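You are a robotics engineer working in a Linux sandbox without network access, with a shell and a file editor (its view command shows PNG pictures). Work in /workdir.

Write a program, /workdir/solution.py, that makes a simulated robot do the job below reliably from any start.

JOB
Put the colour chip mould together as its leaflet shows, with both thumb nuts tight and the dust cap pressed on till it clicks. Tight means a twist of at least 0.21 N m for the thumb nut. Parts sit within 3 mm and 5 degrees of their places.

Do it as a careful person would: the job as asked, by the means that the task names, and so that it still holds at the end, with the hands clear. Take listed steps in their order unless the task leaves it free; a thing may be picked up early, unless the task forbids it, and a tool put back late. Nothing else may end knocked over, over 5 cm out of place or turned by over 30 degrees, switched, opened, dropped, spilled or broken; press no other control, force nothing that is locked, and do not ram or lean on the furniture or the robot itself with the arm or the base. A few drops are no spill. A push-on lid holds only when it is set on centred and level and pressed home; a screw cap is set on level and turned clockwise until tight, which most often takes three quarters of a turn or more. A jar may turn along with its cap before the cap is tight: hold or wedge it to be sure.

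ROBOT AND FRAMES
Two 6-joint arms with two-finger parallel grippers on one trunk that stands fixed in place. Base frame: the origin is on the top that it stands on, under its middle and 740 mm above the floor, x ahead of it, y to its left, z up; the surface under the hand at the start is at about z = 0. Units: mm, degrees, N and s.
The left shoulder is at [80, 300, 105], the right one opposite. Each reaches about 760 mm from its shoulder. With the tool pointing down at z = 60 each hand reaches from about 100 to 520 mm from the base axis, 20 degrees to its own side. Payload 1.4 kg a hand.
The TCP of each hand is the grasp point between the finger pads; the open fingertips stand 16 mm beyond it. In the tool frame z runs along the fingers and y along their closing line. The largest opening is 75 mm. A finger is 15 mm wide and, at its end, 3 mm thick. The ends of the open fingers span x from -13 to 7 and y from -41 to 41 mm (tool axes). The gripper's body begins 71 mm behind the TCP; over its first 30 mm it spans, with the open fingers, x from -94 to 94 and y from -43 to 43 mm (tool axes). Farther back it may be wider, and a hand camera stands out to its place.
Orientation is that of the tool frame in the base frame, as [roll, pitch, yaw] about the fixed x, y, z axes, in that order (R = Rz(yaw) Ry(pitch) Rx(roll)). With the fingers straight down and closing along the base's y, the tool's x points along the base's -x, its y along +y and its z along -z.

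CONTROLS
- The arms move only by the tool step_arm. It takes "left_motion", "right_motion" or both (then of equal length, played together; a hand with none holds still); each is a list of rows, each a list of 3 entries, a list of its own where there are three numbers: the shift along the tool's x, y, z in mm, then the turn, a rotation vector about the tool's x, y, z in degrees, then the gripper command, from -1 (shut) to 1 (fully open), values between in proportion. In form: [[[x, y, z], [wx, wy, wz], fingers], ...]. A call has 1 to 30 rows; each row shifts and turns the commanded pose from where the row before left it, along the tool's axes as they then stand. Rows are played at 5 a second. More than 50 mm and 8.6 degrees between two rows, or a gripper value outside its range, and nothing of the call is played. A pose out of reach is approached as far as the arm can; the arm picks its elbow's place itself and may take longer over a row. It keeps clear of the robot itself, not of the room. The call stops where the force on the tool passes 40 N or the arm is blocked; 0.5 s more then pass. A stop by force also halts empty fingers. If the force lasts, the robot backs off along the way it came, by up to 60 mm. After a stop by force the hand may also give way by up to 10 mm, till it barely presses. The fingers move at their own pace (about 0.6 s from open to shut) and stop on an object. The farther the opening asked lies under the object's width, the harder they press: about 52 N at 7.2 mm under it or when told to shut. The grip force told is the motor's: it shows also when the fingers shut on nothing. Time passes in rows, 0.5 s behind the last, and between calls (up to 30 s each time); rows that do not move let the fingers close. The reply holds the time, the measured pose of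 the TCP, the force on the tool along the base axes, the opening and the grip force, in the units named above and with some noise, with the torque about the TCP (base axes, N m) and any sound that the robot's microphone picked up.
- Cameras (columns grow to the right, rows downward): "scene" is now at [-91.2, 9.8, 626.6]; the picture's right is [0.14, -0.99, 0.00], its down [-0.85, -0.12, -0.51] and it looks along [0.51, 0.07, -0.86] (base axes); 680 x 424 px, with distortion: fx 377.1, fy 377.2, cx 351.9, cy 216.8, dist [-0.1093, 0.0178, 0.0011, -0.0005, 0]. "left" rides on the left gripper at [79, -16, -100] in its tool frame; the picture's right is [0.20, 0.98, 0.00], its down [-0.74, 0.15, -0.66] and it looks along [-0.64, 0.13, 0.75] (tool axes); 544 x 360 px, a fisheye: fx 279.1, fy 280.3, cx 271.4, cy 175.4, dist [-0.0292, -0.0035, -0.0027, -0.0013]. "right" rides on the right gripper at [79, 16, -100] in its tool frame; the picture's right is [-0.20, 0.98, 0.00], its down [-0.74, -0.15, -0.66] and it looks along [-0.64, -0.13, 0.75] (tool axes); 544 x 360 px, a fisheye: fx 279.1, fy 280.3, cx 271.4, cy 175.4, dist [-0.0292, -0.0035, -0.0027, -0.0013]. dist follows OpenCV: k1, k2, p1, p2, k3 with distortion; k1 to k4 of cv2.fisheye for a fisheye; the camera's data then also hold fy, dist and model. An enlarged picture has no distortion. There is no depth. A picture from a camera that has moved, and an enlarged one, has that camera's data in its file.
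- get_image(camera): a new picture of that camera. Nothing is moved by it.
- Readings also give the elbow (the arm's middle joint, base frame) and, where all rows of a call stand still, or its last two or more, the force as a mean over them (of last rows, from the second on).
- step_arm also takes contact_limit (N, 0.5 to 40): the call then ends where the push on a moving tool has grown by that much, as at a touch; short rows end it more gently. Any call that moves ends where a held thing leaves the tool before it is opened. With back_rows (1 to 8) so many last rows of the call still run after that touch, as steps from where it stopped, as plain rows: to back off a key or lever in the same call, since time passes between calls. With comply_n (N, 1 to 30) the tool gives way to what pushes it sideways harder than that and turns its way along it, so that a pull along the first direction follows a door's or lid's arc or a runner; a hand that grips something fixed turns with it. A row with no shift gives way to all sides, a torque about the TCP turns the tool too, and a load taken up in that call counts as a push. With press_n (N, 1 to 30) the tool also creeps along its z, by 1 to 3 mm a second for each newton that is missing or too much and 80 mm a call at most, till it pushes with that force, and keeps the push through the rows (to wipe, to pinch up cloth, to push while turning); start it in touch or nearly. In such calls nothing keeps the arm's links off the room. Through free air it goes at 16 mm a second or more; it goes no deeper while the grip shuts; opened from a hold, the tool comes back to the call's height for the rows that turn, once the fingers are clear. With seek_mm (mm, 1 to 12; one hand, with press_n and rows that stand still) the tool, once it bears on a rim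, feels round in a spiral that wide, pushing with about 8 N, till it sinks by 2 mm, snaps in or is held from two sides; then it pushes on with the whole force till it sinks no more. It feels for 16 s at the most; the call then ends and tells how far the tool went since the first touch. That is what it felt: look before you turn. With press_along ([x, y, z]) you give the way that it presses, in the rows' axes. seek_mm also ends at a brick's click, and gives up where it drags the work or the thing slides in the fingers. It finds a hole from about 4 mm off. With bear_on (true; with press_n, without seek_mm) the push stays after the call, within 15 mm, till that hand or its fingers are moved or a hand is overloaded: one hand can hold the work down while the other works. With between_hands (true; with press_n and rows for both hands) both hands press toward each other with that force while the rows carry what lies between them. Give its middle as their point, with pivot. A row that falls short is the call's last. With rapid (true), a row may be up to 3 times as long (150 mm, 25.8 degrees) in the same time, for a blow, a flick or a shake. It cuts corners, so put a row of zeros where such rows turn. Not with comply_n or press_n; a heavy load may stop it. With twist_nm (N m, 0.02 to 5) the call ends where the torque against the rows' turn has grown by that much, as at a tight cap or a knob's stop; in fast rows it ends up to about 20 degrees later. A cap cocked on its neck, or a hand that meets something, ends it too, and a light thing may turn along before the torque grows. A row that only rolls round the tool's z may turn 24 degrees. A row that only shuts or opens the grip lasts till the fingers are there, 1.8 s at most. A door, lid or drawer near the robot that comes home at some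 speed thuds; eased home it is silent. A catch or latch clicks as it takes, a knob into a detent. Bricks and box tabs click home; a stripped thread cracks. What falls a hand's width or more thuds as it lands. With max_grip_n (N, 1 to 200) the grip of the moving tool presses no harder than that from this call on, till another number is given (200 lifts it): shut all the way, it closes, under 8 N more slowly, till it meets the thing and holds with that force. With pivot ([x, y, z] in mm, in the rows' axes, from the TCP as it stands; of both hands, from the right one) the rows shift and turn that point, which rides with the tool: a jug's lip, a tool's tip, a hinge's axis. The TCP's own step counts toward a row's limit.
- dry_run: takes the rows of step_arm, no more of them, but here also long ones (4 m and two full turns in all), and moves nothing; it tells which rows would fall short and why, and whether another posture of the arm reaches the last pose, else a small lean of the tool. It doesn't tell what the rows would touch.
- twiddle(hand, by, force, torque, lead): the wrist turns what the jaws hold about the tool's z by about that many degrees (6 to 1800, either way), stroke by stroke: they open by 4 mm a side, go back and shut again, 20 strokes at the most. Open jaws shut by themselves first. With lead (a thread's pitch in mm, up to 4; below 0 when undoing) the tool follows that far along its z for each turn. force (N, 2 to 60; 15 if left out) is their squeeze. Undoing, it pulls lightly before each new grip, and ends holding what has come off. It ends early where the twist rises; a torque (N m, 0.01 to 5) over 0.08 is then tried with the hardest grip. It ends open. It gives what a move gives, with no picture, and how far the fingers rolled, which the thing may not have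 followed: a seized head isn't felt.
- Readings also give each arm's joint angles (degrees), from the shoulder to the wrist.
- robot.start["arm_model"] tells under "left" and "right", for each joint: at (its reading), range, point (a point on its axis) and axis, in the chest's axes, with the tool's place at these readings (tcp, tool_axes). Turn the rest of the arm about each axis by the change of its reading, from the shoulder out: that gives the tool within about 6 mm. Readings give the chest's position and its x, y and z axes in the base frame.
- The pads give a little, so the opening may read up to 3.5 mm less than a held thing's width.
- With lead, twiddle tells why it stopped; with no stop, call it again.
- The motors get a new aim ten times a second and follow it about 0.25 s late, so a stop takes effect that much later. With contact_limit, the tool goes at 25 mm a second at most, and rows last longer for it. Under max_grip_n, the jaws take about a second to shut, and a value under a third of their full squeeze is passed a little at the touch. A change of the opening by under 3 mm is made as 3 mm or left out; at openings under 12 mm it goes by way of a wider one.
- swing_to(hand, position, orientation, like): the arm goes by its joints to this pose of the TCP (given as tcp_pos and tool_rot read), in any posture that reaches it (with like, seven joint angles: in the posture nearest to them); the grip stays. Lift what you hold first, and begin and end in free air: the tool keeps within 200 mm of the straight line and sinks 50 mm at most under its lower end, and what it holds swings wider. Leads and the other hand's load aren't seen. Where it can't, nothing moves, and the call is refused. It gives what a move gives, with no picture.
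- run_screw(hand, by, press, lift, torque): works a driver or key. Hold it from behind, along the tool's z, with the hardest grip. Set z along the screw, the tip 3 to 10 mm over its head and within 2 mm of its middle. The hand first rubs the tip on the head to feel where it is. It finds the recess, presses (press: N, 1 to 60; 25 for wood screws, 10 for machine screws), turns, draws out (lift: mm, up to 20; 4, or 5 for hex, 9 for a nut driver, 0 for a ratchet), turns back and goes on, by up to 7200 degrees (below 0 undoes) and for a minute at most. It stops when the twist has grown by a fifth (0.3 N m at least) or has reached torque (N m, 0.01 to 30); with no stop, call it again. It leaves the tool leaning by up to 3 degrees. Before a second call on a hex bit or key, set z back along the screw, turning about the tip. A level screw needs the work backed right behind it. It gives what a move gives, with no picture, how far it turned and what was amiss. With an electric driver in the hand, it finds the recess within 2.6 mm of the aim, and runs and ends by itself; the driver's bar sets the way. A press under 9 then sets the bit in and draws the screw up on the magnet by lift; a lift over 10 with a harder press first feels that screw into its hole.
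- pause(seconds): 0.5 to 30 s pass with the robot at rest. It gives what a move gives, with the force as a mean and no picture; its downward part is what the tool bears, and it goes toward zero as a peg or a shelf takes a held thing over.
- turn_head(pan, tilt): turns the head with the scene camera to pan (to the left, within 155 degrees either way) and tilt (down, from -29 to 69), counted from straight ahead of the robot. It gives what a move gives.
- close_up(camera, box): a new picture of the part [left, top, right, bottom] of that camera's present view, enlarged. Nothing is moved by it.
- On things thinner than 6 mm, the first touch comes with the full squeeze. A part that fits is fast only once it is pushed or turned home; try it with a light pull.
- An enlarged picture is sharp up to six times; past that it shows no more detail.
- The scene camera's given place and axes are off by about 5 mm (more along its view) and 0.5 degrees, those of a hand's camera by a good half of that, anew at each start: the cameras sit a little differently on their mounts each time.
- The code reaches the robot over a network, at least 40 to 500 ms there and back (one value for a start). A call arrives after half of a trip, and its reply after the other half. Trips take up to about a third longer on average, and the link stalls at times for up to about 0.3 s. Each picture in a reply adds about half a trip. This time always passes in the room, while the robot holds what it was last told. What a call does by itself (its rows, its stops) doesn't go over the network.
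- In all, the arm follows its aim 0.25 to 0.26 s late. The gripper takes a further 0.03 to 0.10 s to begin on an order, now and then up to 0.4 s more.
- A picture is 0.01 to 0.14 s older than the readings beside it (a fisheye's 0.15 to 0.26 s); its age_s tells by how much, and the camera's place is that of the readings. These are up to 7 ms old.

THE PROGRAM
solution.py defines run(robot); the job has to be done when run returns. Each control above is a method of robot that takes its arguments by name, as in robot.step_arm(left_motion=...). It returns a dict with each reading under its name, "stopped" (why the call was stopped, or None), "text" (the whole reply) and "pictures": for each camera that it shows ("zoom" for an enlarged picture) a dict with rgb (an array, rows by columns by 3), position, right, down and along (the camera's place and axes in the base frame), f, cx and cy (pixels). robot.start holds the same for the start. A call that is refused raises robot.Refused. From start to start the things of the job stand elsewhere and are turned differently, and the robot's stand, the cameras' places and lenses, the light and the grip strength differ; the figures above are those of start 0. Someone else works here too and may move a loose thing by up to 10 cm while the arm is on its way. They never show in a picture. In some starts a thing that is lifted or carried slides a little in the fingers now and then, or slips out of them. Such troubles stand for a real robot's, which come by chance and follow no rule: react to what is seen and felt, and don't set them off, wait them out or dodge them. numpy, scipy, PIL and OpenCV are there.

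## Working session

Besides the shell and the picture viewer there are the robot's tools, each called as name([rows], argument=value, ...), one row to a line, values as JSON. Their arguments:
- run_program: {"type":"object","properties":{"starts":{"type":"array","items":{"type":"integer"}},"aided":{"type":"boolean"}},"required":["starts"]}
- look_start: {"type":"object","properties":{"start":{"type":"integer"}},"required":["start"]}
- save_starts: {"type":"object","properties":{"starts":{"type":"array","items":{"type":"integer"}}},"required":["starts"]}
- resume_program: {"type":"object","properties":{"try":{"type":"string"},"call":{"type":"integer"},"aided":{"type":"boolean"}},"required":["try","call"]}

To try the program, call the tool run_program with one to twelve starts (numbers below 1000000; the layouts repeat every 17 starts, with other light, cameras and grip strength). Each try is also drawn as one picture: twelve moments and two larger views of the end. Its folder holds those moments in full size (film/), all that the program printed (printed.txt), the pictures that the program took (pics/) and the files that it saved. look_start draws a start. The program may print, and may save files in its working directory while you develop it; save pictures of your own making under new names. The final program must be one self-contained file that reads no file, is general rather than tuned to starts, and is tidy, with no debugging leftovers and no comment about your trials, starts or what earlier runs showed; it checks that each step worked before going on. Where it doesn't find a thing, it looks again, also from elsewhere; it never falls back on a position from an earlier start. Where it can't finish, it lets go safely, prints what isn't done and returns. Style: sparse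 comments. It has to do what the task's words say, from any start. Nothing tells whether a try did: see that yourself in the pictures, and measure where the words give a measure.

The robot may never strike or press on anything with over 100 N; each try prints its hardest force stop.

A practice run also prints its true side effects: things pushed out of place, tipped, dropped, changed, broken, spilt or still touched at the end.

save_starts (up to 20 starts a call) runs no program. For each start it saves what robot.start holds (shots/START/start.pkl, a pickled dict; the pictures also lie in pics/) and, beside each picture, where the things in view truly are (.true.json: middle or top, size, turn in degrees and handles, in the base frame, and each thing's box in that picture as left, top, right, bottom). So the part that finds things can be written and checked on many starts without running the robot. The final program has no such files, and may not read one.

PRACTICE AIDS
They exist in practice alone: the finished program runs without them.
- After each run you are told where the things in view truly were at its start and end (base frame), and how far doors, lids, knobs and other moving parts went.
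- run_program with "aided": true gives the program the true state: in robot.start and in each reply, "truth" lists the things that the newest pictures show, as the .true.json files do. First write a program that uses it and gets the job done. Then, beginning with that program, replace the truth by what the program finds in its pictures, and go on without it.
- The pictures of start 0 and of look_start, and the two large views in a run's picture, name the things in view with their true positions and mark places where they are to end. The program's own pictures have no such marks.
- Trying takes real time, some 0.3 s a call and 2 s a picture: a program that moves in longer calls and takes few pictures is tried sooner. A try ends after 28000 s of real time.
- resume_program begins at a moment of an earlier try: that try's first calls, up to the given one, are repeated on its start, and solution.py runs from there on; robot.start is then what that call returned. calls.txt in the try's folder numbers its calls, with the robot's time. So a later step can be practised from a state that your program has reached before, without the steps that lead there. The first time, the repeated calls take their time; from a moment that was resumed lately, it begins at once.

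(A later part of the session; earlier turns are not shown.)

```bash
cd /workdir; cat src/i_job.py; cat z_debug.py; cat dev.py; cat lg.sh; cat mkstate.py
```

```text
# ---------------------------------------------------------------- the job

class Job(Hands):
    def __init__(self, robot):
        super().__init__(robot)
        ends = np.eye(4), spin(z=180)
        self.base = base = Seat(BOLSTER, None, np.eye(4), 0)
        inserts = [Seat(INSERT, base, end @ shift(28.5, 0, 1), 12, 3.5) for end in ends]
        plate = Seat(PLATE, base, shift(z=21), 32.3)
        bush = Seat(BUSH, plate, shift(z=10.2), 13.8)
        self.seats = [Seat(RUNNER, base, shift(z=1), 12), *inserts,
                      *(Seat(CORE_PIN, insert, shift(9.3, 11, 12), 14) for insert in inserts),
                      *(Seat(GUIDE_PIN, base, end @ shift(58, -16, 9), 12) for end in ends), plate,
                      *(Seat(NUT, base, end @ shift(80, 0, 44.4), 10.9, travel=7.5) for end in ends), bush,
                      Seat(RING, bush, shift(z=2.3), 20.2), Seat(CAP, bush, shift(z=18.8), 6.2, travel=1.8)]
        self.reviewed = self.clicked = False
        self.nuts, self.turns = {}, 0

    def overview(self):
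        """Parks the arms and turns the head to the board."""
        self.use(None)
        return self.head.face(self.board.T[:3, 3])

    def survey(self):
        del self.things[1:]
        self.board = self.bolster = None
        view = View(self.head.lens, self.head)
        for y in (0, 400, -400, None):
            if self.locate_board(view):
                break
            if y is None:
                raise Failed('the kit board is not in sight')
            view = self.head.face((300, y))
        view = self.overview()
        self.locate_board(view)
        self.observe(self.board, view, 0.45)
        self.observe(self.add(LEAFLET, self.board.T @ shift(182, 0, 2), (8, 25, 0), (0, 0, 3)), view, 0.45)
        self.locate_cloths(view)
        tiles = self.find_bolster()
        self.scan(PLATE, tiles)
        self.scan_closely(PARTS[1:], tiles)
        self.base.part = self.bolster

    def find_bolster(self):
        for pan in (0, 120, -120):
            self.overview()
            self.head.face(self.board.T[:3, 3] + (0, pan, 0))
            tiles = self.tiles()
            if self.locate_bolster(tiles):
                return tiles
        raise Failed('the bolster is not in sight')

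    def find(self, kind):
        """Looks with the head, then with the hands, till a loose part of this kind is known."""
        for strict in (True, False):
            if not self.loose(kind):
                self.overview()
                self.scan_closely([kind], self.tiles(), strict)
        points = apply(self.board.T, [(x, y, BOARD_TOP) for x in (130, -40, -200) for y in range(-340, 341, 170)])
        for point in sorted(points, key=lambda point: min(norm(point - arm.chain.point[0]) for arm in self.arms)):
            if not self.loose(kind) and (arm := self.peer_any(point)):
                view = arm.look(point + corners([-120, -120, 0], [120, 120, 30]))
                for strict in (True, False):
                    self.scan(kind, [view], strict, 0.6 if strict else 0.68)
        if not self.loose(kind):
            raise Failed(f'no {kind.name} is in sight')

    def forget(self, thing):
        super().forget(thing)
        for seat in self.seats:
            if seat.part is thing:
                seat.part = None
                self.turns = 0 if seat.kind is NUT else self.turns

    def free_hands(self):
        for arm in self.arms:
            if arm.load:
                self.put_back(arm)
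            elif arm not in self.parked:
                arm.grip(min(75, arm.opening + 10))
                arm.trace([drawn_back(arm.T, np.clip(130 - arm.T[2, 3], 0, 50))], 10)

    def recover(self, trouble):
        """Frees the hands after a mishap and finds what has gone astray."""
        if self.attempt:
            self.planner.spurned.append(self.attempt)
            self.attempt = None
        self.free_hands()
        if isinstance(trouble, Lost) and trouble.part is self.bolster:
            self.find_bolster()
        elif isinstance(trouble, Lost) and trouble.part in self.things:
            self.forget(trouble.part)

    def install(self, kind, seats):
        """Brings a part of this kind one move nearer to one of the seats."""
        self.find(kind)
        for part in self.loose(kind):
            for seat in seats:
                if seat.has(part, 9, 15) and any(self.confirm(view, part, seat) for view in self.views_of(part)):
                    return
        moves = {part: self.plan(part, seats) for part in self.loose(kind)}
        part = min(moves, key=lambda part: getattr(moves[part], 'cost', np.inf))
        move = self.approach(part, seats, moves[part])
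        self.take(part, move)
        if move.seat is None:
            return self.put_down(move)
        arm, seat = move.arm, seats[move.seat]
        arm.snapped = False
        self.insert(move, seat)
        self.release(arm, move.opening[1], seat.T[:3, 2])
        self.clicked = kind is CAP and arm.snapped
        self.confirm(arm.look(self.outline(part, 30)), part, seat)

    def review(self):
        """Checks that all parts set so far are still in their seats."""
        doubtful = [seat for seat in self.seats if seat.part]
        for view in self.views_of(self.bolster):
            self.sight_mould(view)
            for seat in doubtful:
                seat.part.loosen(0.3, 0.3)
            doubtful = [seat for seat in doubtful if not (self.observe(seat.part, view, 0.5) and seat.has(seat.part, 3, 5))]
            if not doubtful:
                break
        for seat in doubtful:
            if seat.part:
                self.forget(seat.part)
        self.reviewed = True

    def screw_down(self, seats):
        """Winds both nuts nearly home before either is tightened, so that the plate stays level."""
        seat = seats[self.turns % 2]
        if seat.part not in self.nuts:
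            self.nuts[seat.part] = Nut(self, seat)
        self.nuts[seat.part].work(tight=self.turns > 0)
        self.turns += 1

    def press(self, cap):
        """Presses the cap with the shut fingers, harder and harder, till it snaps on."""
        arm, facing, _ = self.face_axis(cap.T @ shift(z=24), 0)

        def at(depth):
            return pose(apply(cap.T, (0, 0, 8 - depth)), facing[:3, :3]) @ pose(-PAD)

        def look():
            view = arm.look(self.outline(cap, 45))
            self.sight_mould(view)
            cap.loosen((0.5, 0.5, 1), 0.5)
            if not self.observe(cap, view):
                raise Lost(cap)

        arm.grip(0, 200)
        self.travel(arm, at(-30))
        look()
        arm.go(at(-10), 1.5)
        arm.go(at(-2), 0.7)
        arm.snapped, rest = False, arm.reply[arm.name + '_contact_force'][2]
        for depth in range(8, 100, 6):
            arm.trace([at(depth)], 3, still=2)
            if arm.snapped or arm.reply[arm.name + '_contact_force'][2] > min(35, rest + 31):
                break
        self.clicked = arm.snapped
        arm.trace([at(-30)], 8)
        look()

    def next_step(self):
        """What is to be done next, in the leaflet's order, and the way to do it."""
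        nuts = [seat for seat in self.seats if seat.kind is NUT]
        if not self.base.part:
            return 'finding the kit', self.survey
        for arm in self.arms:
            if arm not in self.calibrated:
                return f'learning the errors of the {arm.name} arm', lambda: self.calibrate(arm)
        for seat in self.seats:
            if seat.kind is BUSH and self.turns < 4:
                return f'turning the thumb nuts, round {self.turns + 1}', lambda: self.screw_down(nuts)
            if seat.kind is PLATE and not self.reviewed:
                return 'checking the parts under the top plate', self.review
            if not seat.part:
                seats = [other for other in self.seats if other.kind is seat.kind and not other.part]
                return f'setting in the {seat.kind.name}', lambda: self.install(seat.kind, seats)
        if not self.clicked:
            return 'pressing the dust cap on', lambda: self.press(self.seats[-1].part)

    def build(self):
        tries, trouble = Counter(), None
        while step := self.next_step():
            name, action = step
            tries[name] += 1
            if tries[name] > 20:
                raise Failed(f'{name} and all after it ({trouble})')
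            try:
                if trouble:
                    trouble = self.recover(trouble)
                else:
                    action()
                    self.attempt = None
            except Exception as failure:
                trouble = failure

    def withdraw(self):
        self.free_hands()
        self.use(None)


def run(robot):
    job = Job(robot)
    try:
        job.build()
        print('The mould is together, its nuts are tight and the cap has clicked.')
    except Failed as trouble:
        print('Not done:', trouble)
    for _ in range(3):
        try:
            return job.withdraw()
        except Exception as trouble:
            print('The hands are not parked:', trouble)


# ---- dev only: logging
import time as _time, pickle as _pickle
_N=[0];_LOG=open('log.txt','w');_T0=_time.time()
np.set_printoptions(suppress=True,linewidth=200,precision=1)
def _p(*a): print('%5.0f'%(_time.time()-_T0),*a,file=_LOG,flush=True)
def _save(view,items,label):
    im=np.clip(view.rgb,0,255).astype(np.uint8)
    for shape,T,col in items:
        rows=view.outline(shape,T)
        if len(rows):
            for u,v in view.pixels(apply(T,rows[:,:3])): im[int(round(v)),int(round(u))]=col
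    im=np.ascontiguousarray(im[:,:,::-1]);_N[0]+=1
    cv2.putText(im,'%d %s'%(_N[0],label),(4,18),0,.6,(0,255,255),1);cv2.imwrite('o%03d.jpg'%_N[0],im,[1,92]);return _N[0]
def _wrap(cls,name,after=None,before=None):
    f=getattr(cls,name)
    def g(self,*a,**k):
        if before: before(self,*a,**k)
        r=f(self,*a,**k)
        if after: after(r,self,*a,**k)
        return r
    setattr(cls,name,g)
_TR=[[]]
def _tr(kind,T):
    c=[t for t in _TR[0] if 'centre' in t and kind.name in t['name']]
    if not c: return ''
    t=min(c,key=lambda t:norm(T[:3,3]-t['centre']));return 'TRUE %s t%s y%s'%(np.array(t['centre']).astype(int),t.get('tilt'),t.get('yaw'))
def _match(fit,self,thing,view):
    T=thing.T;d=twist_to(T,fit.T);R=T[:3,:3]
    n=_save(view,[(thing.shape,T,(255,0,0)),(thing.shape,fit.T,(0,255,0))],'%s %.2f'%(thing.kind.name,fit.score))
    _p('  o%d %s score %.2f seen %.0f sur %.0f d'%(n,thing.kind.name,fit.score,fit.seen,fit.surprise),R@d[:3],R@d[3:],'at',fit.T[:3,3],_tr(thing.kind,fit.T))
_wrap(Belief,'match',_match)
_polish=polish
def polish(kind,shape,hits,view,favourite=None,fully=True):
    flips=fully
    fit=_polish(kind,shape,hits,view,favourite,flips)
    if isinstance(view.camera,Arm) and flips and (favourite is not None or fit.score>.6):
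        n=_save(view,[(shape,fit.T,(0,255,0))],'polish %s %.2f'%(kind.name,fit.score))
        _p('  o%d polish %s %.2f'%(n,kind.name,fit.score),fit.T[:3,3],'axis',fit.T[:3,2]*10,_tr(kind,fit.T))
    return fit
def _plan(m,self,part,*a):
    if m is None: return _p('plan NONE',part.kind.name,part.T[:3,3],part.T[:3,2]*10)
    T=part.T@m.take;G=m.goal@m.leave
    _p('plan',part.kind.name,m.arm.name,'cost %.1f'%m.cost,'from',T[:3,3],'z',T[:3,2]*10,'to',G[:3,3],'z',G[:3,2]*10,'seat',m.seat,m.opening)
_wrap(Planner,'plan',_plan)
_wrap(Arm,'grip',lambda r,s,o,*a:_p('  grip',s.name,o,'->',s.opening,s.reply[s.name+'_grasp_force']))
def _go(r,s,T,*a,**k): _p('  go',T[:3,3],'miss',s.T[:3,3]-T[:3,3],turn_of(s.T[:3,:3]@T[:3,:3].T),'lag',s.lag)
_wrap(Arm,'go',_go)
_wrap(Hands,'height',lambda r,s,arm,seat:_p('  height %.1f'%r,'off',apply(inv(seat.T),arm.load.T[:3,3])[:2],'F',arm.reply[arm.name+'_contact_force']))
_wrap(Hands,'stir',before=lambda s,arm,T,r:_p('  stir',r))
_wrap(Hands,'check_load',lambda r,s,arm,v:_p('  held',arm.load.local[:3,3],'axis',arm.load.local[:3,2]*57.3))
def _inst(r,s,view,part,seat): _p('INSTALLED' if seat.part else 'NOT SEATED',part.kind.name,twist_to(seat.T,part.T),'clock',view.camera.reply['clock'],'call',_CALLS[0])
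_wrap(Hands,'confirm',_inst)
import traceback as _tb
_wrap(Job,'recover',before=lambda s,t:_p('TROUBLE',t,'call',_CALLS[0],'in',[f.name for f in _tb.extract_tb(t.__traceback__) if f.name not in('g','<lambda>','build')],*([] if isinstance(t,Failed) else ['BUG',''.join(_tb.format_exception(t))])))
_CALLS=[0]
class _Count:
    def __init__(s,r): s._r=r
    def __getattr__(s,n):
        f=getattr(s._r,n)
        if n in('start','Refused'): return f
        def g(*a,**k):
            _CALLS[0]+=1;r=f(*a,**k)
            if r.get('pictures'): _TR[0]=r.get('truth') or []
            return r
        return g
_run=run
_STATE=None
class _P(_pickle.Pickler):
    def persistent_id(s,o):
        if isinstance(o,_Count): return 'robot'
        if isinstance(o,(type,Kind)):
            return next((k for k,v in globals().items() if v is o and k[0]!='_'),None)
        if isinstance(o,Shape):
            return next((k+'.shape' for k,v in globals().items() if isinstance(v,Kind) and v.shape is o),None)
def _dump(job,tag):
    job.calls=_CALLS[0]
    for c in (job.head,*job.arms):
        c.lens=dict(c.lens);c.lens['rgb']=np.zeros(c.lens['rgb'].shape,np.uint8)
    for a in job.arms: a.reply={k:v for k,v in a.reply.items() if k not in('pictures','truth')}
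    with open('state_%d.pkl'%_CALLS[0],'wb') as f: _P(f).dump(job)
    _p('STATE',tag,_CALLS[0])
def run(robot):
    robot=_Count(robot)
    if _STATE is None: return _run(robot)
    import io,zlib,base64
    class U(_pickle.Unpickler):
        def persistent_load(s,k): return robot if k=='robot' else eval(k)
    job=U(io.BytesIO(zlib.decompress(base64.b64decode(_STATE)))).load();_CALLS[0]=job.calls
    try: _resumed(job)
    except Failed as t: print('Not done:',t)
def _resumed(job): job.build();job.withdraw()
_LAST=[None]
def _step(r,s):
    key=(r and r[0],sum(bool(x.part) for x in s.seats))
    if key!=_LAST[0] and s.base.part and not any(a.load for a in s.arms): _LAST[0]=key;_dump(s,r and r[0])
_wrap(Job,'next_step',_step)
_wrap(Nut,'look',lambda r,s:_p('  nut turned %.0f z %.2f'%(s.turned,s.part.local[2,3])))
_wrap(Nut,'tighten',lambda r,s:_p('TIGHT',s.arm.name,s.span,'turned %.0f'%s.turned,_TW[-14:]))
_TW=[]
_wrap(Arm,'note',lambda r,s,reply:_TW.append(reply[s.name+'_ft_torque'][2]))
_wrap(Job,'press',lambda r,s,cap:_p('PRESS',s.clicked,cap.local[:3,3]))
_wrap(Job,'review',lambda r,s:_p('REVIEW',[bool(x.part) for x in s.seats[:7]]))
_wrap(Job,'withdraw',before=lambda s:_p('END',s.next_step() and s.next_step()[0],'cpu %.0f'%_time.process_time(),'clock',s.arms[0].reply['clock'],'calls',_CALLS[0]))
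_TROUBLES=[0]
def _cap(s,t):
    _TROUBLES[0]+=1
    if _TROUBLES[0]>_MAXT: _p('END too many troubles','cpu %.0f'%_time.process_time());raise SystemExit('too many troubles')
_MAXT=9
_wrap(Job,'recover',before=_cap)
def _note(r,s,reply):
    for line in reply.get('text','').split('\n'):
        if 'heard' in line: _p('  SOUND',line,reply[s.name+'_contact_force'])
    if reply.get('stopped'): _p('  STOPPED',reply['stopped'])
_wrap(Arm,'note',_note)
_wrap(Hands,'calibrate',lambda r,s,arm:_p('CAL',arm.name,s.belief.x[arm.lens_slots]))
def _truthcheck(r,s):
    th=[t for t in s.robot.get_image(camera='scene').get('truth',[]) if 'centre' in t]
    tb=[t for t in th if 'bolster' in t['name']]
    out='SURVEY missing %s'%[k.name for k in PARTS if s.missing(k)]
    if tb:
        off=s.bolster.T[:3,3]-(np.array(tb[0]['centre'])-(0,0,12));out+=' off %s'%off
        for p in s.loose(*PARTS):
            d=min([norm(p.T[:3,3]-off-t['centre']) for t in th if t['name']==p.kind.name]+[999])
            if d>15: out+=' FALSE %s %s'%(p.kind.name,p.T[:3,3])
    _p(out)
_wrap(Job,'survey',_truthcheck)
def _scanned(r,s,kind,views,*a,**k):
    if views and isinstance(views[0].camera,Head): _p('scan',kind.name,len(views),[p.T[:3,3].round().tolist() for p in s.loose(kind)])
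_wrap(Lookout,'scan',_scanned)
import os
os.environ['OMP_NUM_THREADS']=os.environ['OPENBLAS_NUM_THREADS']='1'
import glob,pickle,json,sys,os
for _f in sorted(glob.glob('/workdir/src/*.py')): exec(compile(open(_f).read(),_f,'exec'),globals())
np.set_printoptions(suppress=True,linewidth=170,precision=2)
def load(f):
    p=json.load(open(f+'.json')); p['rgb']=cv2.imread(f+'.png')[:,:,::-1].copy(); return p
def draw(view,items,k=1,gain=1.0):
    im=np.clip(view.rgb*gain,0,255).astype(np.uint8)
    if k!=1: im=cv2.resize(im,None,fx=k,fy=k,interpolation=cv2.INTER_CUBIC)
    for it in items:
        shape,T=it[:2]; col=it[2] if len(it)>2 else (0,255,0)
        rows=view.outline(shape,T)
        if len(rows):
            for u,v in (view.pixels(apply(T,rows[:,:3]))+.5)*k-.5: im[int(round(v)),int(round(u))]=col
    return im
def montage(ims,out,cols=3,labels=None,scale=1):
    h=max(i.shape[0] for i in ims);w=max(i.shape[1] for i in ims)
    W=np.zeros((h*((len(ims)+cols-1)//cols),w*min(cols,len(ims)),3),np.uint8)
    for n,i in enumerate(ims):
        i=np.ascontiguousarray(i).astype(np.uint8)
        if labels: cv2.putText(i,str(labels[n]),(4,16),0,.5/min(scale,1)**.5,(255,255,0),1)
        W[(n//cols)*h:(n//cols)*h+i.shape[0],(n%cols)*w:(n%cols)*w+i.shape[1]]=i
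    if scale!=1: W=cv2.resize(W,None,fx=scale,fy=scale,interpolation=cv2.INTER_AREA)
    cv2.imwrite(out,W[:,:,::-1])
def rpose(r,h): return pose(r[h+'_tcp_pos'],Rotation.from_euler('xyz',r[h+'_tool_rot'],degrees=True).as_matrix())
class Fixed:
    def __init__(s,T): s.T=T;s.belief=Belief();s.lens_slots=[]
    def eye(s,x,lens): return s.T
def view_of(pic,eye=None): return View(pic,Fixed(camera_pose(pic) if eye is None else eye))
class FakeRobot:
    def __init__(s,n): s.start=pickle.load(open('/workdir/shots/%d/start.pkl'%n,'rb'))
KINDS={k.name:k for k in(RUNNER,INSERT,CORE_PIN,GUIDE_PIN,PLATE,NUT,BUSH,RING,CAP)}
def survey_log(n):
    return pickle.load(open(glob.glob('/workdir/runs/00[678]_start%d/log.pkl'%n)[0],'rb'))
def truth_of(n):
    D=survey_log(n); out=[]
    for th in [D['start']['truth']]+[e['r'].get('truth',[]) for e in D['log'] if 'r' in e]:
        for t in th:
            if 'centre' in t and not any(o['name']==t['name'] and norm(np.subtract(o['centre'],t['centre']))<4 for o in out): out.append(t)
    return out
def truth_job(n):
    J=Job(FakeRobot(n)); th=truth_of(n)
    by=[t for t in th if t['name']=='top plate'][0]['centre'][1]+20
    J.board=J.add(BOARD,shift(315,by),0,0);J.add(LEAFLET,shift(497,by,2),0,0)
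    for t in th:
        if 'yaw' not in t: continue
        T=pose(t['centre'],turn([0,0,t['yaw']]))
        if t['name']=='mould bolster': J.bolster=J.add(BOLSTER,raised(T,-12),1,1)
        elif t['name'] in KINDS: J.add(KINDS[t['name']],T@spin(y=t['tilt'] if KINDS[t['name']].turned else 0),3,5)
    return J
def loadstate(run,n):
    class U(pickle.Unpickler):
        def persistent_load(s,k): return None if k=='robot' else eval(k)
    return U(open(glob.glob('/workdir/runs/%s*/state_%s.pkl'%(run,n))[-1],'rb')).load()
import re
def pic_of(run,n):
    d=sorted(glob.glob('/workdir/runs/%s*'%run))[-1];c=d+'/thumbs.pkl'
    th=lambda f:cv2.resize(cv2.imread(f),(40,40),interpolation=cv2.INTER_AREA)[3:].astype(np.int16)
    if not os.path.exists(c): pickle.dump({f[:-4]:th(f) for f in glob.glob(d+'/pics/*zoom.png')},open(c,'wb'))
    T=pickle.load(open(c,'rb'));o=th(d+'/o%03d.jpg'%n)
    return min(T,key=lambda f:np.abs(T[f]-o).mean())
def state_before(run,n):
    d=sorted(glob.glob('/workdir/runs/%s*'%run))[-1];s=None
    for l in open(d+'/log.txt'):
        if 'STATE' in l: s=l.split()[-1]
        if ' o%d '%n in l: break
    return loadstate(run,s or min(int(re.findall(r'state_(\d+)',f)[0]) for f in glob.glob(d+'/state_*')))
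def replay(run,n,J=None):
    J=J or state_before(run,n);pic=load(pic_of(run,n))
    if pic['rgb'].shape[0]!=pic['rgb'].shape[1]: return J,View(pic,J.head)
    C=camera_pose(pic)
    def fitness(arm):
        T=C@inv(arm.seat);q=arm.chain.joints(T);return norm(twist_to(arm.chain.tool(q),T))+1e3*(arm.chain.slack(q)<-5)
    arm=min(J.arms,key=fitness);arm.stand(C@inv(arm.seat));return J,View(pic,arm)
def fresh(J):
    J.things[0].shape=STAND.shape;J.planner.spurned=[];J.attempt=None;J.use=lambda a:None
    return J
_ASK=[0]
def _can(s,legs,*poses):
    _ASK[0]+=1;return True
def offline(): Arm.can=_can
def route(J,p,seats=None):
    import time
    seats=seats or [s for s in J.seats if s.kind is p.kind and not s.part]
    t=time.time();_ASK[0]=0;m=J.plan(p,seats)
    print(p.kind.name,p.T[:3,3],p.T[:3,2],'%.1fs'%(time.time()-t),'asked',_ASK[0])
    if m:
        T=p.T@m.take;G=m.goal@m.leave
        print('   ',m.arm.name,'cost %.1f own %.1f'%(m.cost,J.planner.own_cost(m.arm,T)),T[:3,3].round(),'z',T[:3,2],'x',T[:3,0],m.arm.joints(T).round(),'->',G[:3,3].round(),G[:3,2],m.goal[:3,2],m.seat,m.opening)
    return m
#!/bin/bash
# key lines of a run log
for d in "$@"; do for f in runs/$d*/log.txt; do echo "== $f"; grep -E "SURVEY|REVIEW|TROUBLE|INSTALLED|NOT SEATED|STOPPED|SOUND|stir|TIGHT|PRESS|END" $f | cut -c1-${W:-150}; done; done
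import sys,glob,zlib,base64
f=glob.glob('runs/%s*/state_%s.pkl'%(sys.argv[1],sys.argv[2]))[-1]
open('z_state.py','w').write('\n_STATE=%r\n'%base64.b64encode(zlib.compress(open(f,'rb').read(),9)));print(f)
```

```bash
cd /workdir; ls runs | tail -30; W=200 ./lg.sh 028_start63 028_start61 028_start59 028_start66
```

```text
016_start22
017_start22
018_start22
019_start22
020_start22
021_start17
021_start20
021_start23
021_start26
022_start26
023_start26
025_start34
025_start35
025_start36
025_start37
025_start38
025_start40
025_start41
025_start43
026_start37
027_start37
028_start56
028_start59
028_start61
028_start62
028_start63
028_start64
028_start65
028_start66
029_start37
== runs/028_start63/log.txt
  407 SURVEY missing ['cavity insert'] off [2.7 8.9 0.1] FALSE guide pin [157.6 267.   15.3]
  579 INSTALLED runner block [  0.1  -0.    0.   -0.   -0.  180. ] clock 208.1 call 123
  672 INSTALLED cavity insert [-0.1 -0.   0.   0.   0.   0.1] clock 263.9 call 166
  954 TROUBLE the cavity insert is not where it was call 253 in ['install', 'take']
 1273 TROUBLE the cavity insert is not where it was call 436 in ['install', 'approach']
 1557 TROUBLE the cavity insert is not where it was call 613 in ['install', 'approach']
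 1824 TROUBLE the cavity insert is not where it was call 788 in ['install', 'approach']
 2062 TROUBLE the cavity insert is not where it was call 965 in ['install', 'approach']
 2317 TROUBLE the cavity insert is not where it was call 1142 in ['install', 'approach']
 2558 TROUBLE the cavity insert is not where it was call 1319 in ['install', 'approach']
 2793 TROUBLE the cavity insert is not where it was call 1496 in ['install', 'approach']
 3054 TROUBLE the cavity insert is not where it was call 1675 in ['install', 'approach']
 3302 END setting in the cavity insert cpu 395 clock 2432.9 calls 1850
== runs/028_start61/log.txt
  508 SURVEY missing ['cavity insert'] off [ 7.5 -3.6  0. ] FALSE guide pin [163.9 277.3  15.7]
  660 INSTALLED runner block [ 0.1 -0.1  0.  -0.   0.  -0. ] clock 192.2 call 123
  741 INSTALLED cavity insert [-0.7 -0.   0.   0.   0.  -0. ] clock 240.8 call 159
  968 TROUBLE the cavity insert is not where it was call 301 in ['install', 'approach']
 1171 TROUBLE the cavity insert is not where it was call 430 in ['install', 'approach']
 1366 TROUBLE the cavity insert is not where it was call 562 in ['install', 'approach']
 1574 TROUBLE the cavity insert is not where it was call 696 in ['install', 'approach']
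 1777 TROUBLE the cavity insert is not where it was call 836 in ['install', 'approach']
 1922 TROUBLE the cavity insert is not where it was call 961 in ['install', 'approach']
 2112 TROUBLE the cavity insert is not where it was call 1098 in ['install', 'approach']
 2290 TROUBLE the cavity insert is not where it was call 1229 in ['install', 'approach']
 2461 TROUBLE the cavity insert is not where it was call 1363 in ['install', 'approach']
 2642 END setting in the cavity insert cpu 361 clock 1896.8 calls 1500
== runs/028_start59/log.txt
  454 SURVEY missing [] off [-5.1 -4.5  0. ] FALSE guide pin [404.6 197.7  41.5]
  603 INSTALLED runner block [-0.1  0.   0.   0.  -0.  -0.1] clock 184.0 call 123
  676   stir 3.5
  707   stir 3.5
  731 INSTALLED cavity insert [-0.6 -0.2 -0.  -0.   0.  -0.1] clock 248.7 call 168
  760 TROUBLE the cavity insert is not where it was call 180 in ['install', 'approach', 'inspect']
  862 TROUBLE the right arm does not get to its goal call 225 in ['install', 'put_down', 'lower', 'go', 'reach']
 1043 INSTALLED cavity insert [-0.  -0.2  0.  -0.  -0.   0. ] clock 448.2 call 295
 1129 INSTALLED core pin [-0.1  0.1 -0.  -0.   0.  45. ] clock 509.4 call 338
 1190 INSTALLED core pin [ -0.2  -0.2   0.    0.    0.  -90. ] clock 549.0 call 371
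 1261 INSTALLED guide pin [  0.1   0.2   0.    0.    0.  -45. ] clock 590.6 call 404
 1324 INSTALLED guide pin [  -0.2    0.    -0.    -0.     0.  -135. ] clock 633.6 call 437
 1329 REVIEW [True, True, True, True, True, True, True]
 1410 INSTALLED top plate [ 0.2  0.4 -0.   0.   0.  -0. ] clock 678.8 call 475
 1487 INSTALLED thumb nut [ -0.2  -0.2  -0.1   0.   -0.  105. ] clock 726.8 call 517
 1646 INSTALLED thumb nut [  -0.1   -0.    -0.    -0.     0.  -150. ] clock 819.4 call 586
 2447 TIGHT right 100 turned 2236 [-0.01, -0.01, 0.0, 0.02, 0.04, 0.09, 0.11, 0.17, 0.21, 0.24, 0.35, 0.29, 0.4, 0.44]
 2564 TROUBLE a thumb nut does not get tight call 822 in ['screw_down', 'work', 'tighten']
 2589 TIGHT left 100 turned 2167 [-0.08, -0.05, -0.04, 0.0, -0.01, -0.01, -0.01, 0.0, 0.0, 0.02, 0.01, -0.03, 0.39, 0.43]
 2646 TIGHT right 100 turned 2286 [0.01, -0.01, 0.0, -0.03, 0.11, 0.41, 0.34, 0.3, 0.09, 0.37, 0.36, 0.39, 0.02, 0.31]
 2699   stir 2
 2710   stir 2
 2722   stir 2
 2739   stir 2
 2751   stir 2
 2764   stir 2
 2815   stir 2
 2828   stir 2
 2840   stir 2
 2882   stir 3.5
 2913   stir 2
 2926   stir 2
 2938   stir 2
 2954   stir 2
 2967   stir 2
 2980   stir 2
 3009 TROUBLE the right arm does not get to its goal call 949 in ['install', 'insert', 'go', 'reach']
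 3087 INSTALLED sprue bush [ -0.3   0.1  -0.    0.   -0.  135. ] clock 1574.2 call 996
 3142 INSTALLED locating ring [  0.2  -0.1  -0.   -0.   -0.  -15. ] clock 1609.6 call 1024
 3190 INSTALLED dust cap [ -0.   -0.   -0.3  -0.    0.  165. ] clock 1644.5 call 1052
 3228   SOUND heard: snap [-1.5, -1.2, 11.2]
 3233 PRESS True [-0.2  0.5 18.5]
 3233 END None cpu 237 clock 1678.9 calls 1071
== runs/028_start66/log.txt
  553 SURVEY missing [] off [11.3  2.8  0. ] FALSE guide pin [167.8 154.9  16. ]
  740   stir 3.5
  763 INSTALLED runner block [ -0.3  -0.   -0.    0.    0.  179.7] clock 230.2 call 143
  804   STOPPED stopped in row 5 (left hand): the held thing left the tool; the commanded pose is now the measured one
  804 TROUBLE the left arm was stopped: stopped in row 5 (left hand): the held thing left the tool; the commanded pose is now the measured one call 168 in ['install', 'take', 'go', 'reach', 'trace', '
  817 TROUBLE the cavity insert is not where it was call 174 in ['install', 'approach', 'inspect']
  915   stir 3.5
  937 INSTALLED cavity insert [-1.2 -0.2  0.   0.  -0.  -0. ] clock 356.3 call 233
 1026   stir 3.5
 1071   stir 3.5
 1120   stir 3.5
 1141   stir 2
 1164 INSTALLED cavity insert [-0.2  0.   0.   0.  -0.   0.4] clock 470.2 call 312
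 1238 INSTALLED core pin [  -0.2    0.1    0.     0.     0.  -165. ] clock 515.4 call 345
 1319 INSTALLED core pin [-0.2  0.1 -0.  -0.   0.   0. ] clock 568.4 call 385
 1413 INSTALLED guide pin [ 0.1  0.1 -0.  -0.  -0.  45. ] clock 631.3 call 430
 1446 TROUBLE the guide pin is not where it was call 443 in ['install', 'approach', 'inspect']
 1633 INSTALLED guide pin [ 0.4  0.3  0.  -0.   0.  30. ] clock 762.8 call 510
 1639 REVIEW [True, True, True, True, True, True, True]
 1716   stir 3.5
 1754 INSTALLED top plate [ 0.1 -0.2  0.  -0.   0.  -0. ] clock 830.5 call 555
 1812 INSTALLED thumb nut [ -0.1  -0.   -0.    0.   -0.  -60. ] clock 873.7 call 588
 1863 INSTALLED thumb nut [  0.2  -0.   -0.    0.    0.  120. ] clock 914.2 call 621
 2722 TIGHT right 100 turned 2265 [0.1, 0.03, 0.04, 0.12, 0.09, 0.13, 0.16, 0.27, 0.27, 0.38, 0.32, 0.36, 0.39, 0.45]
 2772 TIGHT left 100 turned 2140 [0.0, -0.03, -0.01, 0.01, -0.04, -0.03, 0.0, 0.0, 0.01, -0.04, 0.26, 0.29, 0.39, 0.45]
 2824 TIGHT right 100 turned 2289 [0.0, 0.03, 0.0, 0.02, 0.0, 0.03, -0.02, 0.06, -0.03, 0.01, 0.08, 0.2, 0.14, 0.44]
 2890   stir 3.5
 2932   stir 2
 2947   stir 2
 2962   stir 2
 2982   stir 2
 2996   stir 2
 3011   stir 2
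 3042 TROUBLE the right arm does not get to its goal call 933 in ['install', 'insert', 'go', 'reach']
 3133 INSTALLED sprue bush [  0.1   0.2   0.    0.    0.  120. ] clock 1615.4 call 981
 3201 INSTALLED locating ring [  0.2   0.1   0.   -0.   -0.  -90. ] clock 1661.5 call 1016
 3302   stir 3.5
 3329 INSTALLED dust cap [ -0.1  -0.   -1.    0.    0.  -15. ] clock 1747.7 call 1077
 3356   SOUND heard: snap [1.5, -1.9, 13.0]
 3362 PRESS True [ 0.1 -0.3 17.4]
 3362 END None cpu 319 clock 1442.5 calls 1093
```

```bash
cd /workdir; cat ed.py show.py t6.py; df -h /workdir | tail -1; du -sh runs
```

```text
def sub(f,a,b):
    f='src/'+f if not f.startswith('z_') else f
    s=open(f).read(); assert s.count(a)==1,(f,a[:80],s.count(a)); open(f,'w').write(s.replace(a,b))
def between(f,a,b,new):
    f='src/'+f if not f.startswith('z_') else f
    s=open(f).read(); assert s.count(a)==1,(f,a,s.count(a)); i=s.index(a); j=s.index(b,i+1) if b else len(s); open(f,'w').write(s[:i]+new+s[j:])
import sys,glob
from dev import *
d=sorted(glob.glob('runs/%s*'%sys.argv[1]))[-1]
ims=[cv2.imread('%s/o%03d.jpg'%(d,int(n)))[:,:,::-1] for n in sys.argv[2:]]
n=len(ims);cols=min(n,4 if n>6 or n==4 else 3)
montage(ims,'v/a.png',cols,scale=min(1,1700/(cols*max(i.shape[1] for i in ims))))
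from dev import *
offline()
def table(J,part,show=12):
    P=J.planner;k=part.kind
    for arm in J.arms:
        tools=part.T@k.grips;q=arm.joints(tools);sl=arm.chain.slack(q);sl2=arm.chain.slack(arm.joints(raised(tools,45)))
        floor=k.bottom(part.T)
        over=tools[:,2,3]-floor+np.min([(tools[:,2,:3]@s.points.T).min(1) for s in hand_shape(10,arm.side).solids],0)
        rough=P.rough_costs(arm,tools,floor)
        ok=(tools[:,2,2]<-.4)&(abs(tools[:,2,1])<.6)&(sl>-12)&(over>-8)
        rows=[]
        for g in np.flatnonzero(ok):
            T=tools[g];hand=hand_shape(50,arm.side);fr=[]
            for X in (T,drawn_back(T,45)):
                sh,el=arm.chain.frames(arm.joints(X))[1][1:3];fr+=[gap(hand,X,UPPER_ARM,pose(sh,swing(UP,el-sh)),99),gap(hand,X,STAND.shape,np.eye(4),99)]
            c=P.clearance(hand_shape(round(k.widths[g]+7),arm.side),T,9,[part])
            if min(fr)>-38 and c>-6: rows.append((-min(fr)-3*min(c,1)-3*min(sl[g],4),'%s z%s x%s flaw %.1f q%s slack %.0f/%.0f over %.1f room %.1f own %s rough %.0f'%(arm.name,(T[:3,2]*10).round(1),(T[:3,0]*10).round(0),k.flaws[g],q[g].round().astype(int),sl[g],sl2[g],over[g],c,np.round(fr).astype(int),rough[g])))
        for r in sorted(rows)[:show]: print(r[1])
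if __name__=='__main__':
  for run,p,yaw,ax in (('028_start61',(151,335,18),133,(-2.1,-.1,9.8)),('028_start63',(147,314,13),179,(0,0,1))):
    d=glob.glob('runs/'+run)[0];n=max(int(re.findall(r'state_(\d+)',f)[0]) for f in glob.glob(d+'/state_*'))
    J=fresh(loadstate(run,n));print(J.board.T[:3,3],J.arms[0].chain.links,J.arms[0].chain.range.T)
    part=J.add(INSERT,pose(p,swing(UP,unit(np.array(ax,float)+1e-9)))@spin(z=yaw),1,1)
    table(J,part,9)
/dev/vda        252G  5.0G   77G   7% /
3.4G	runs
```

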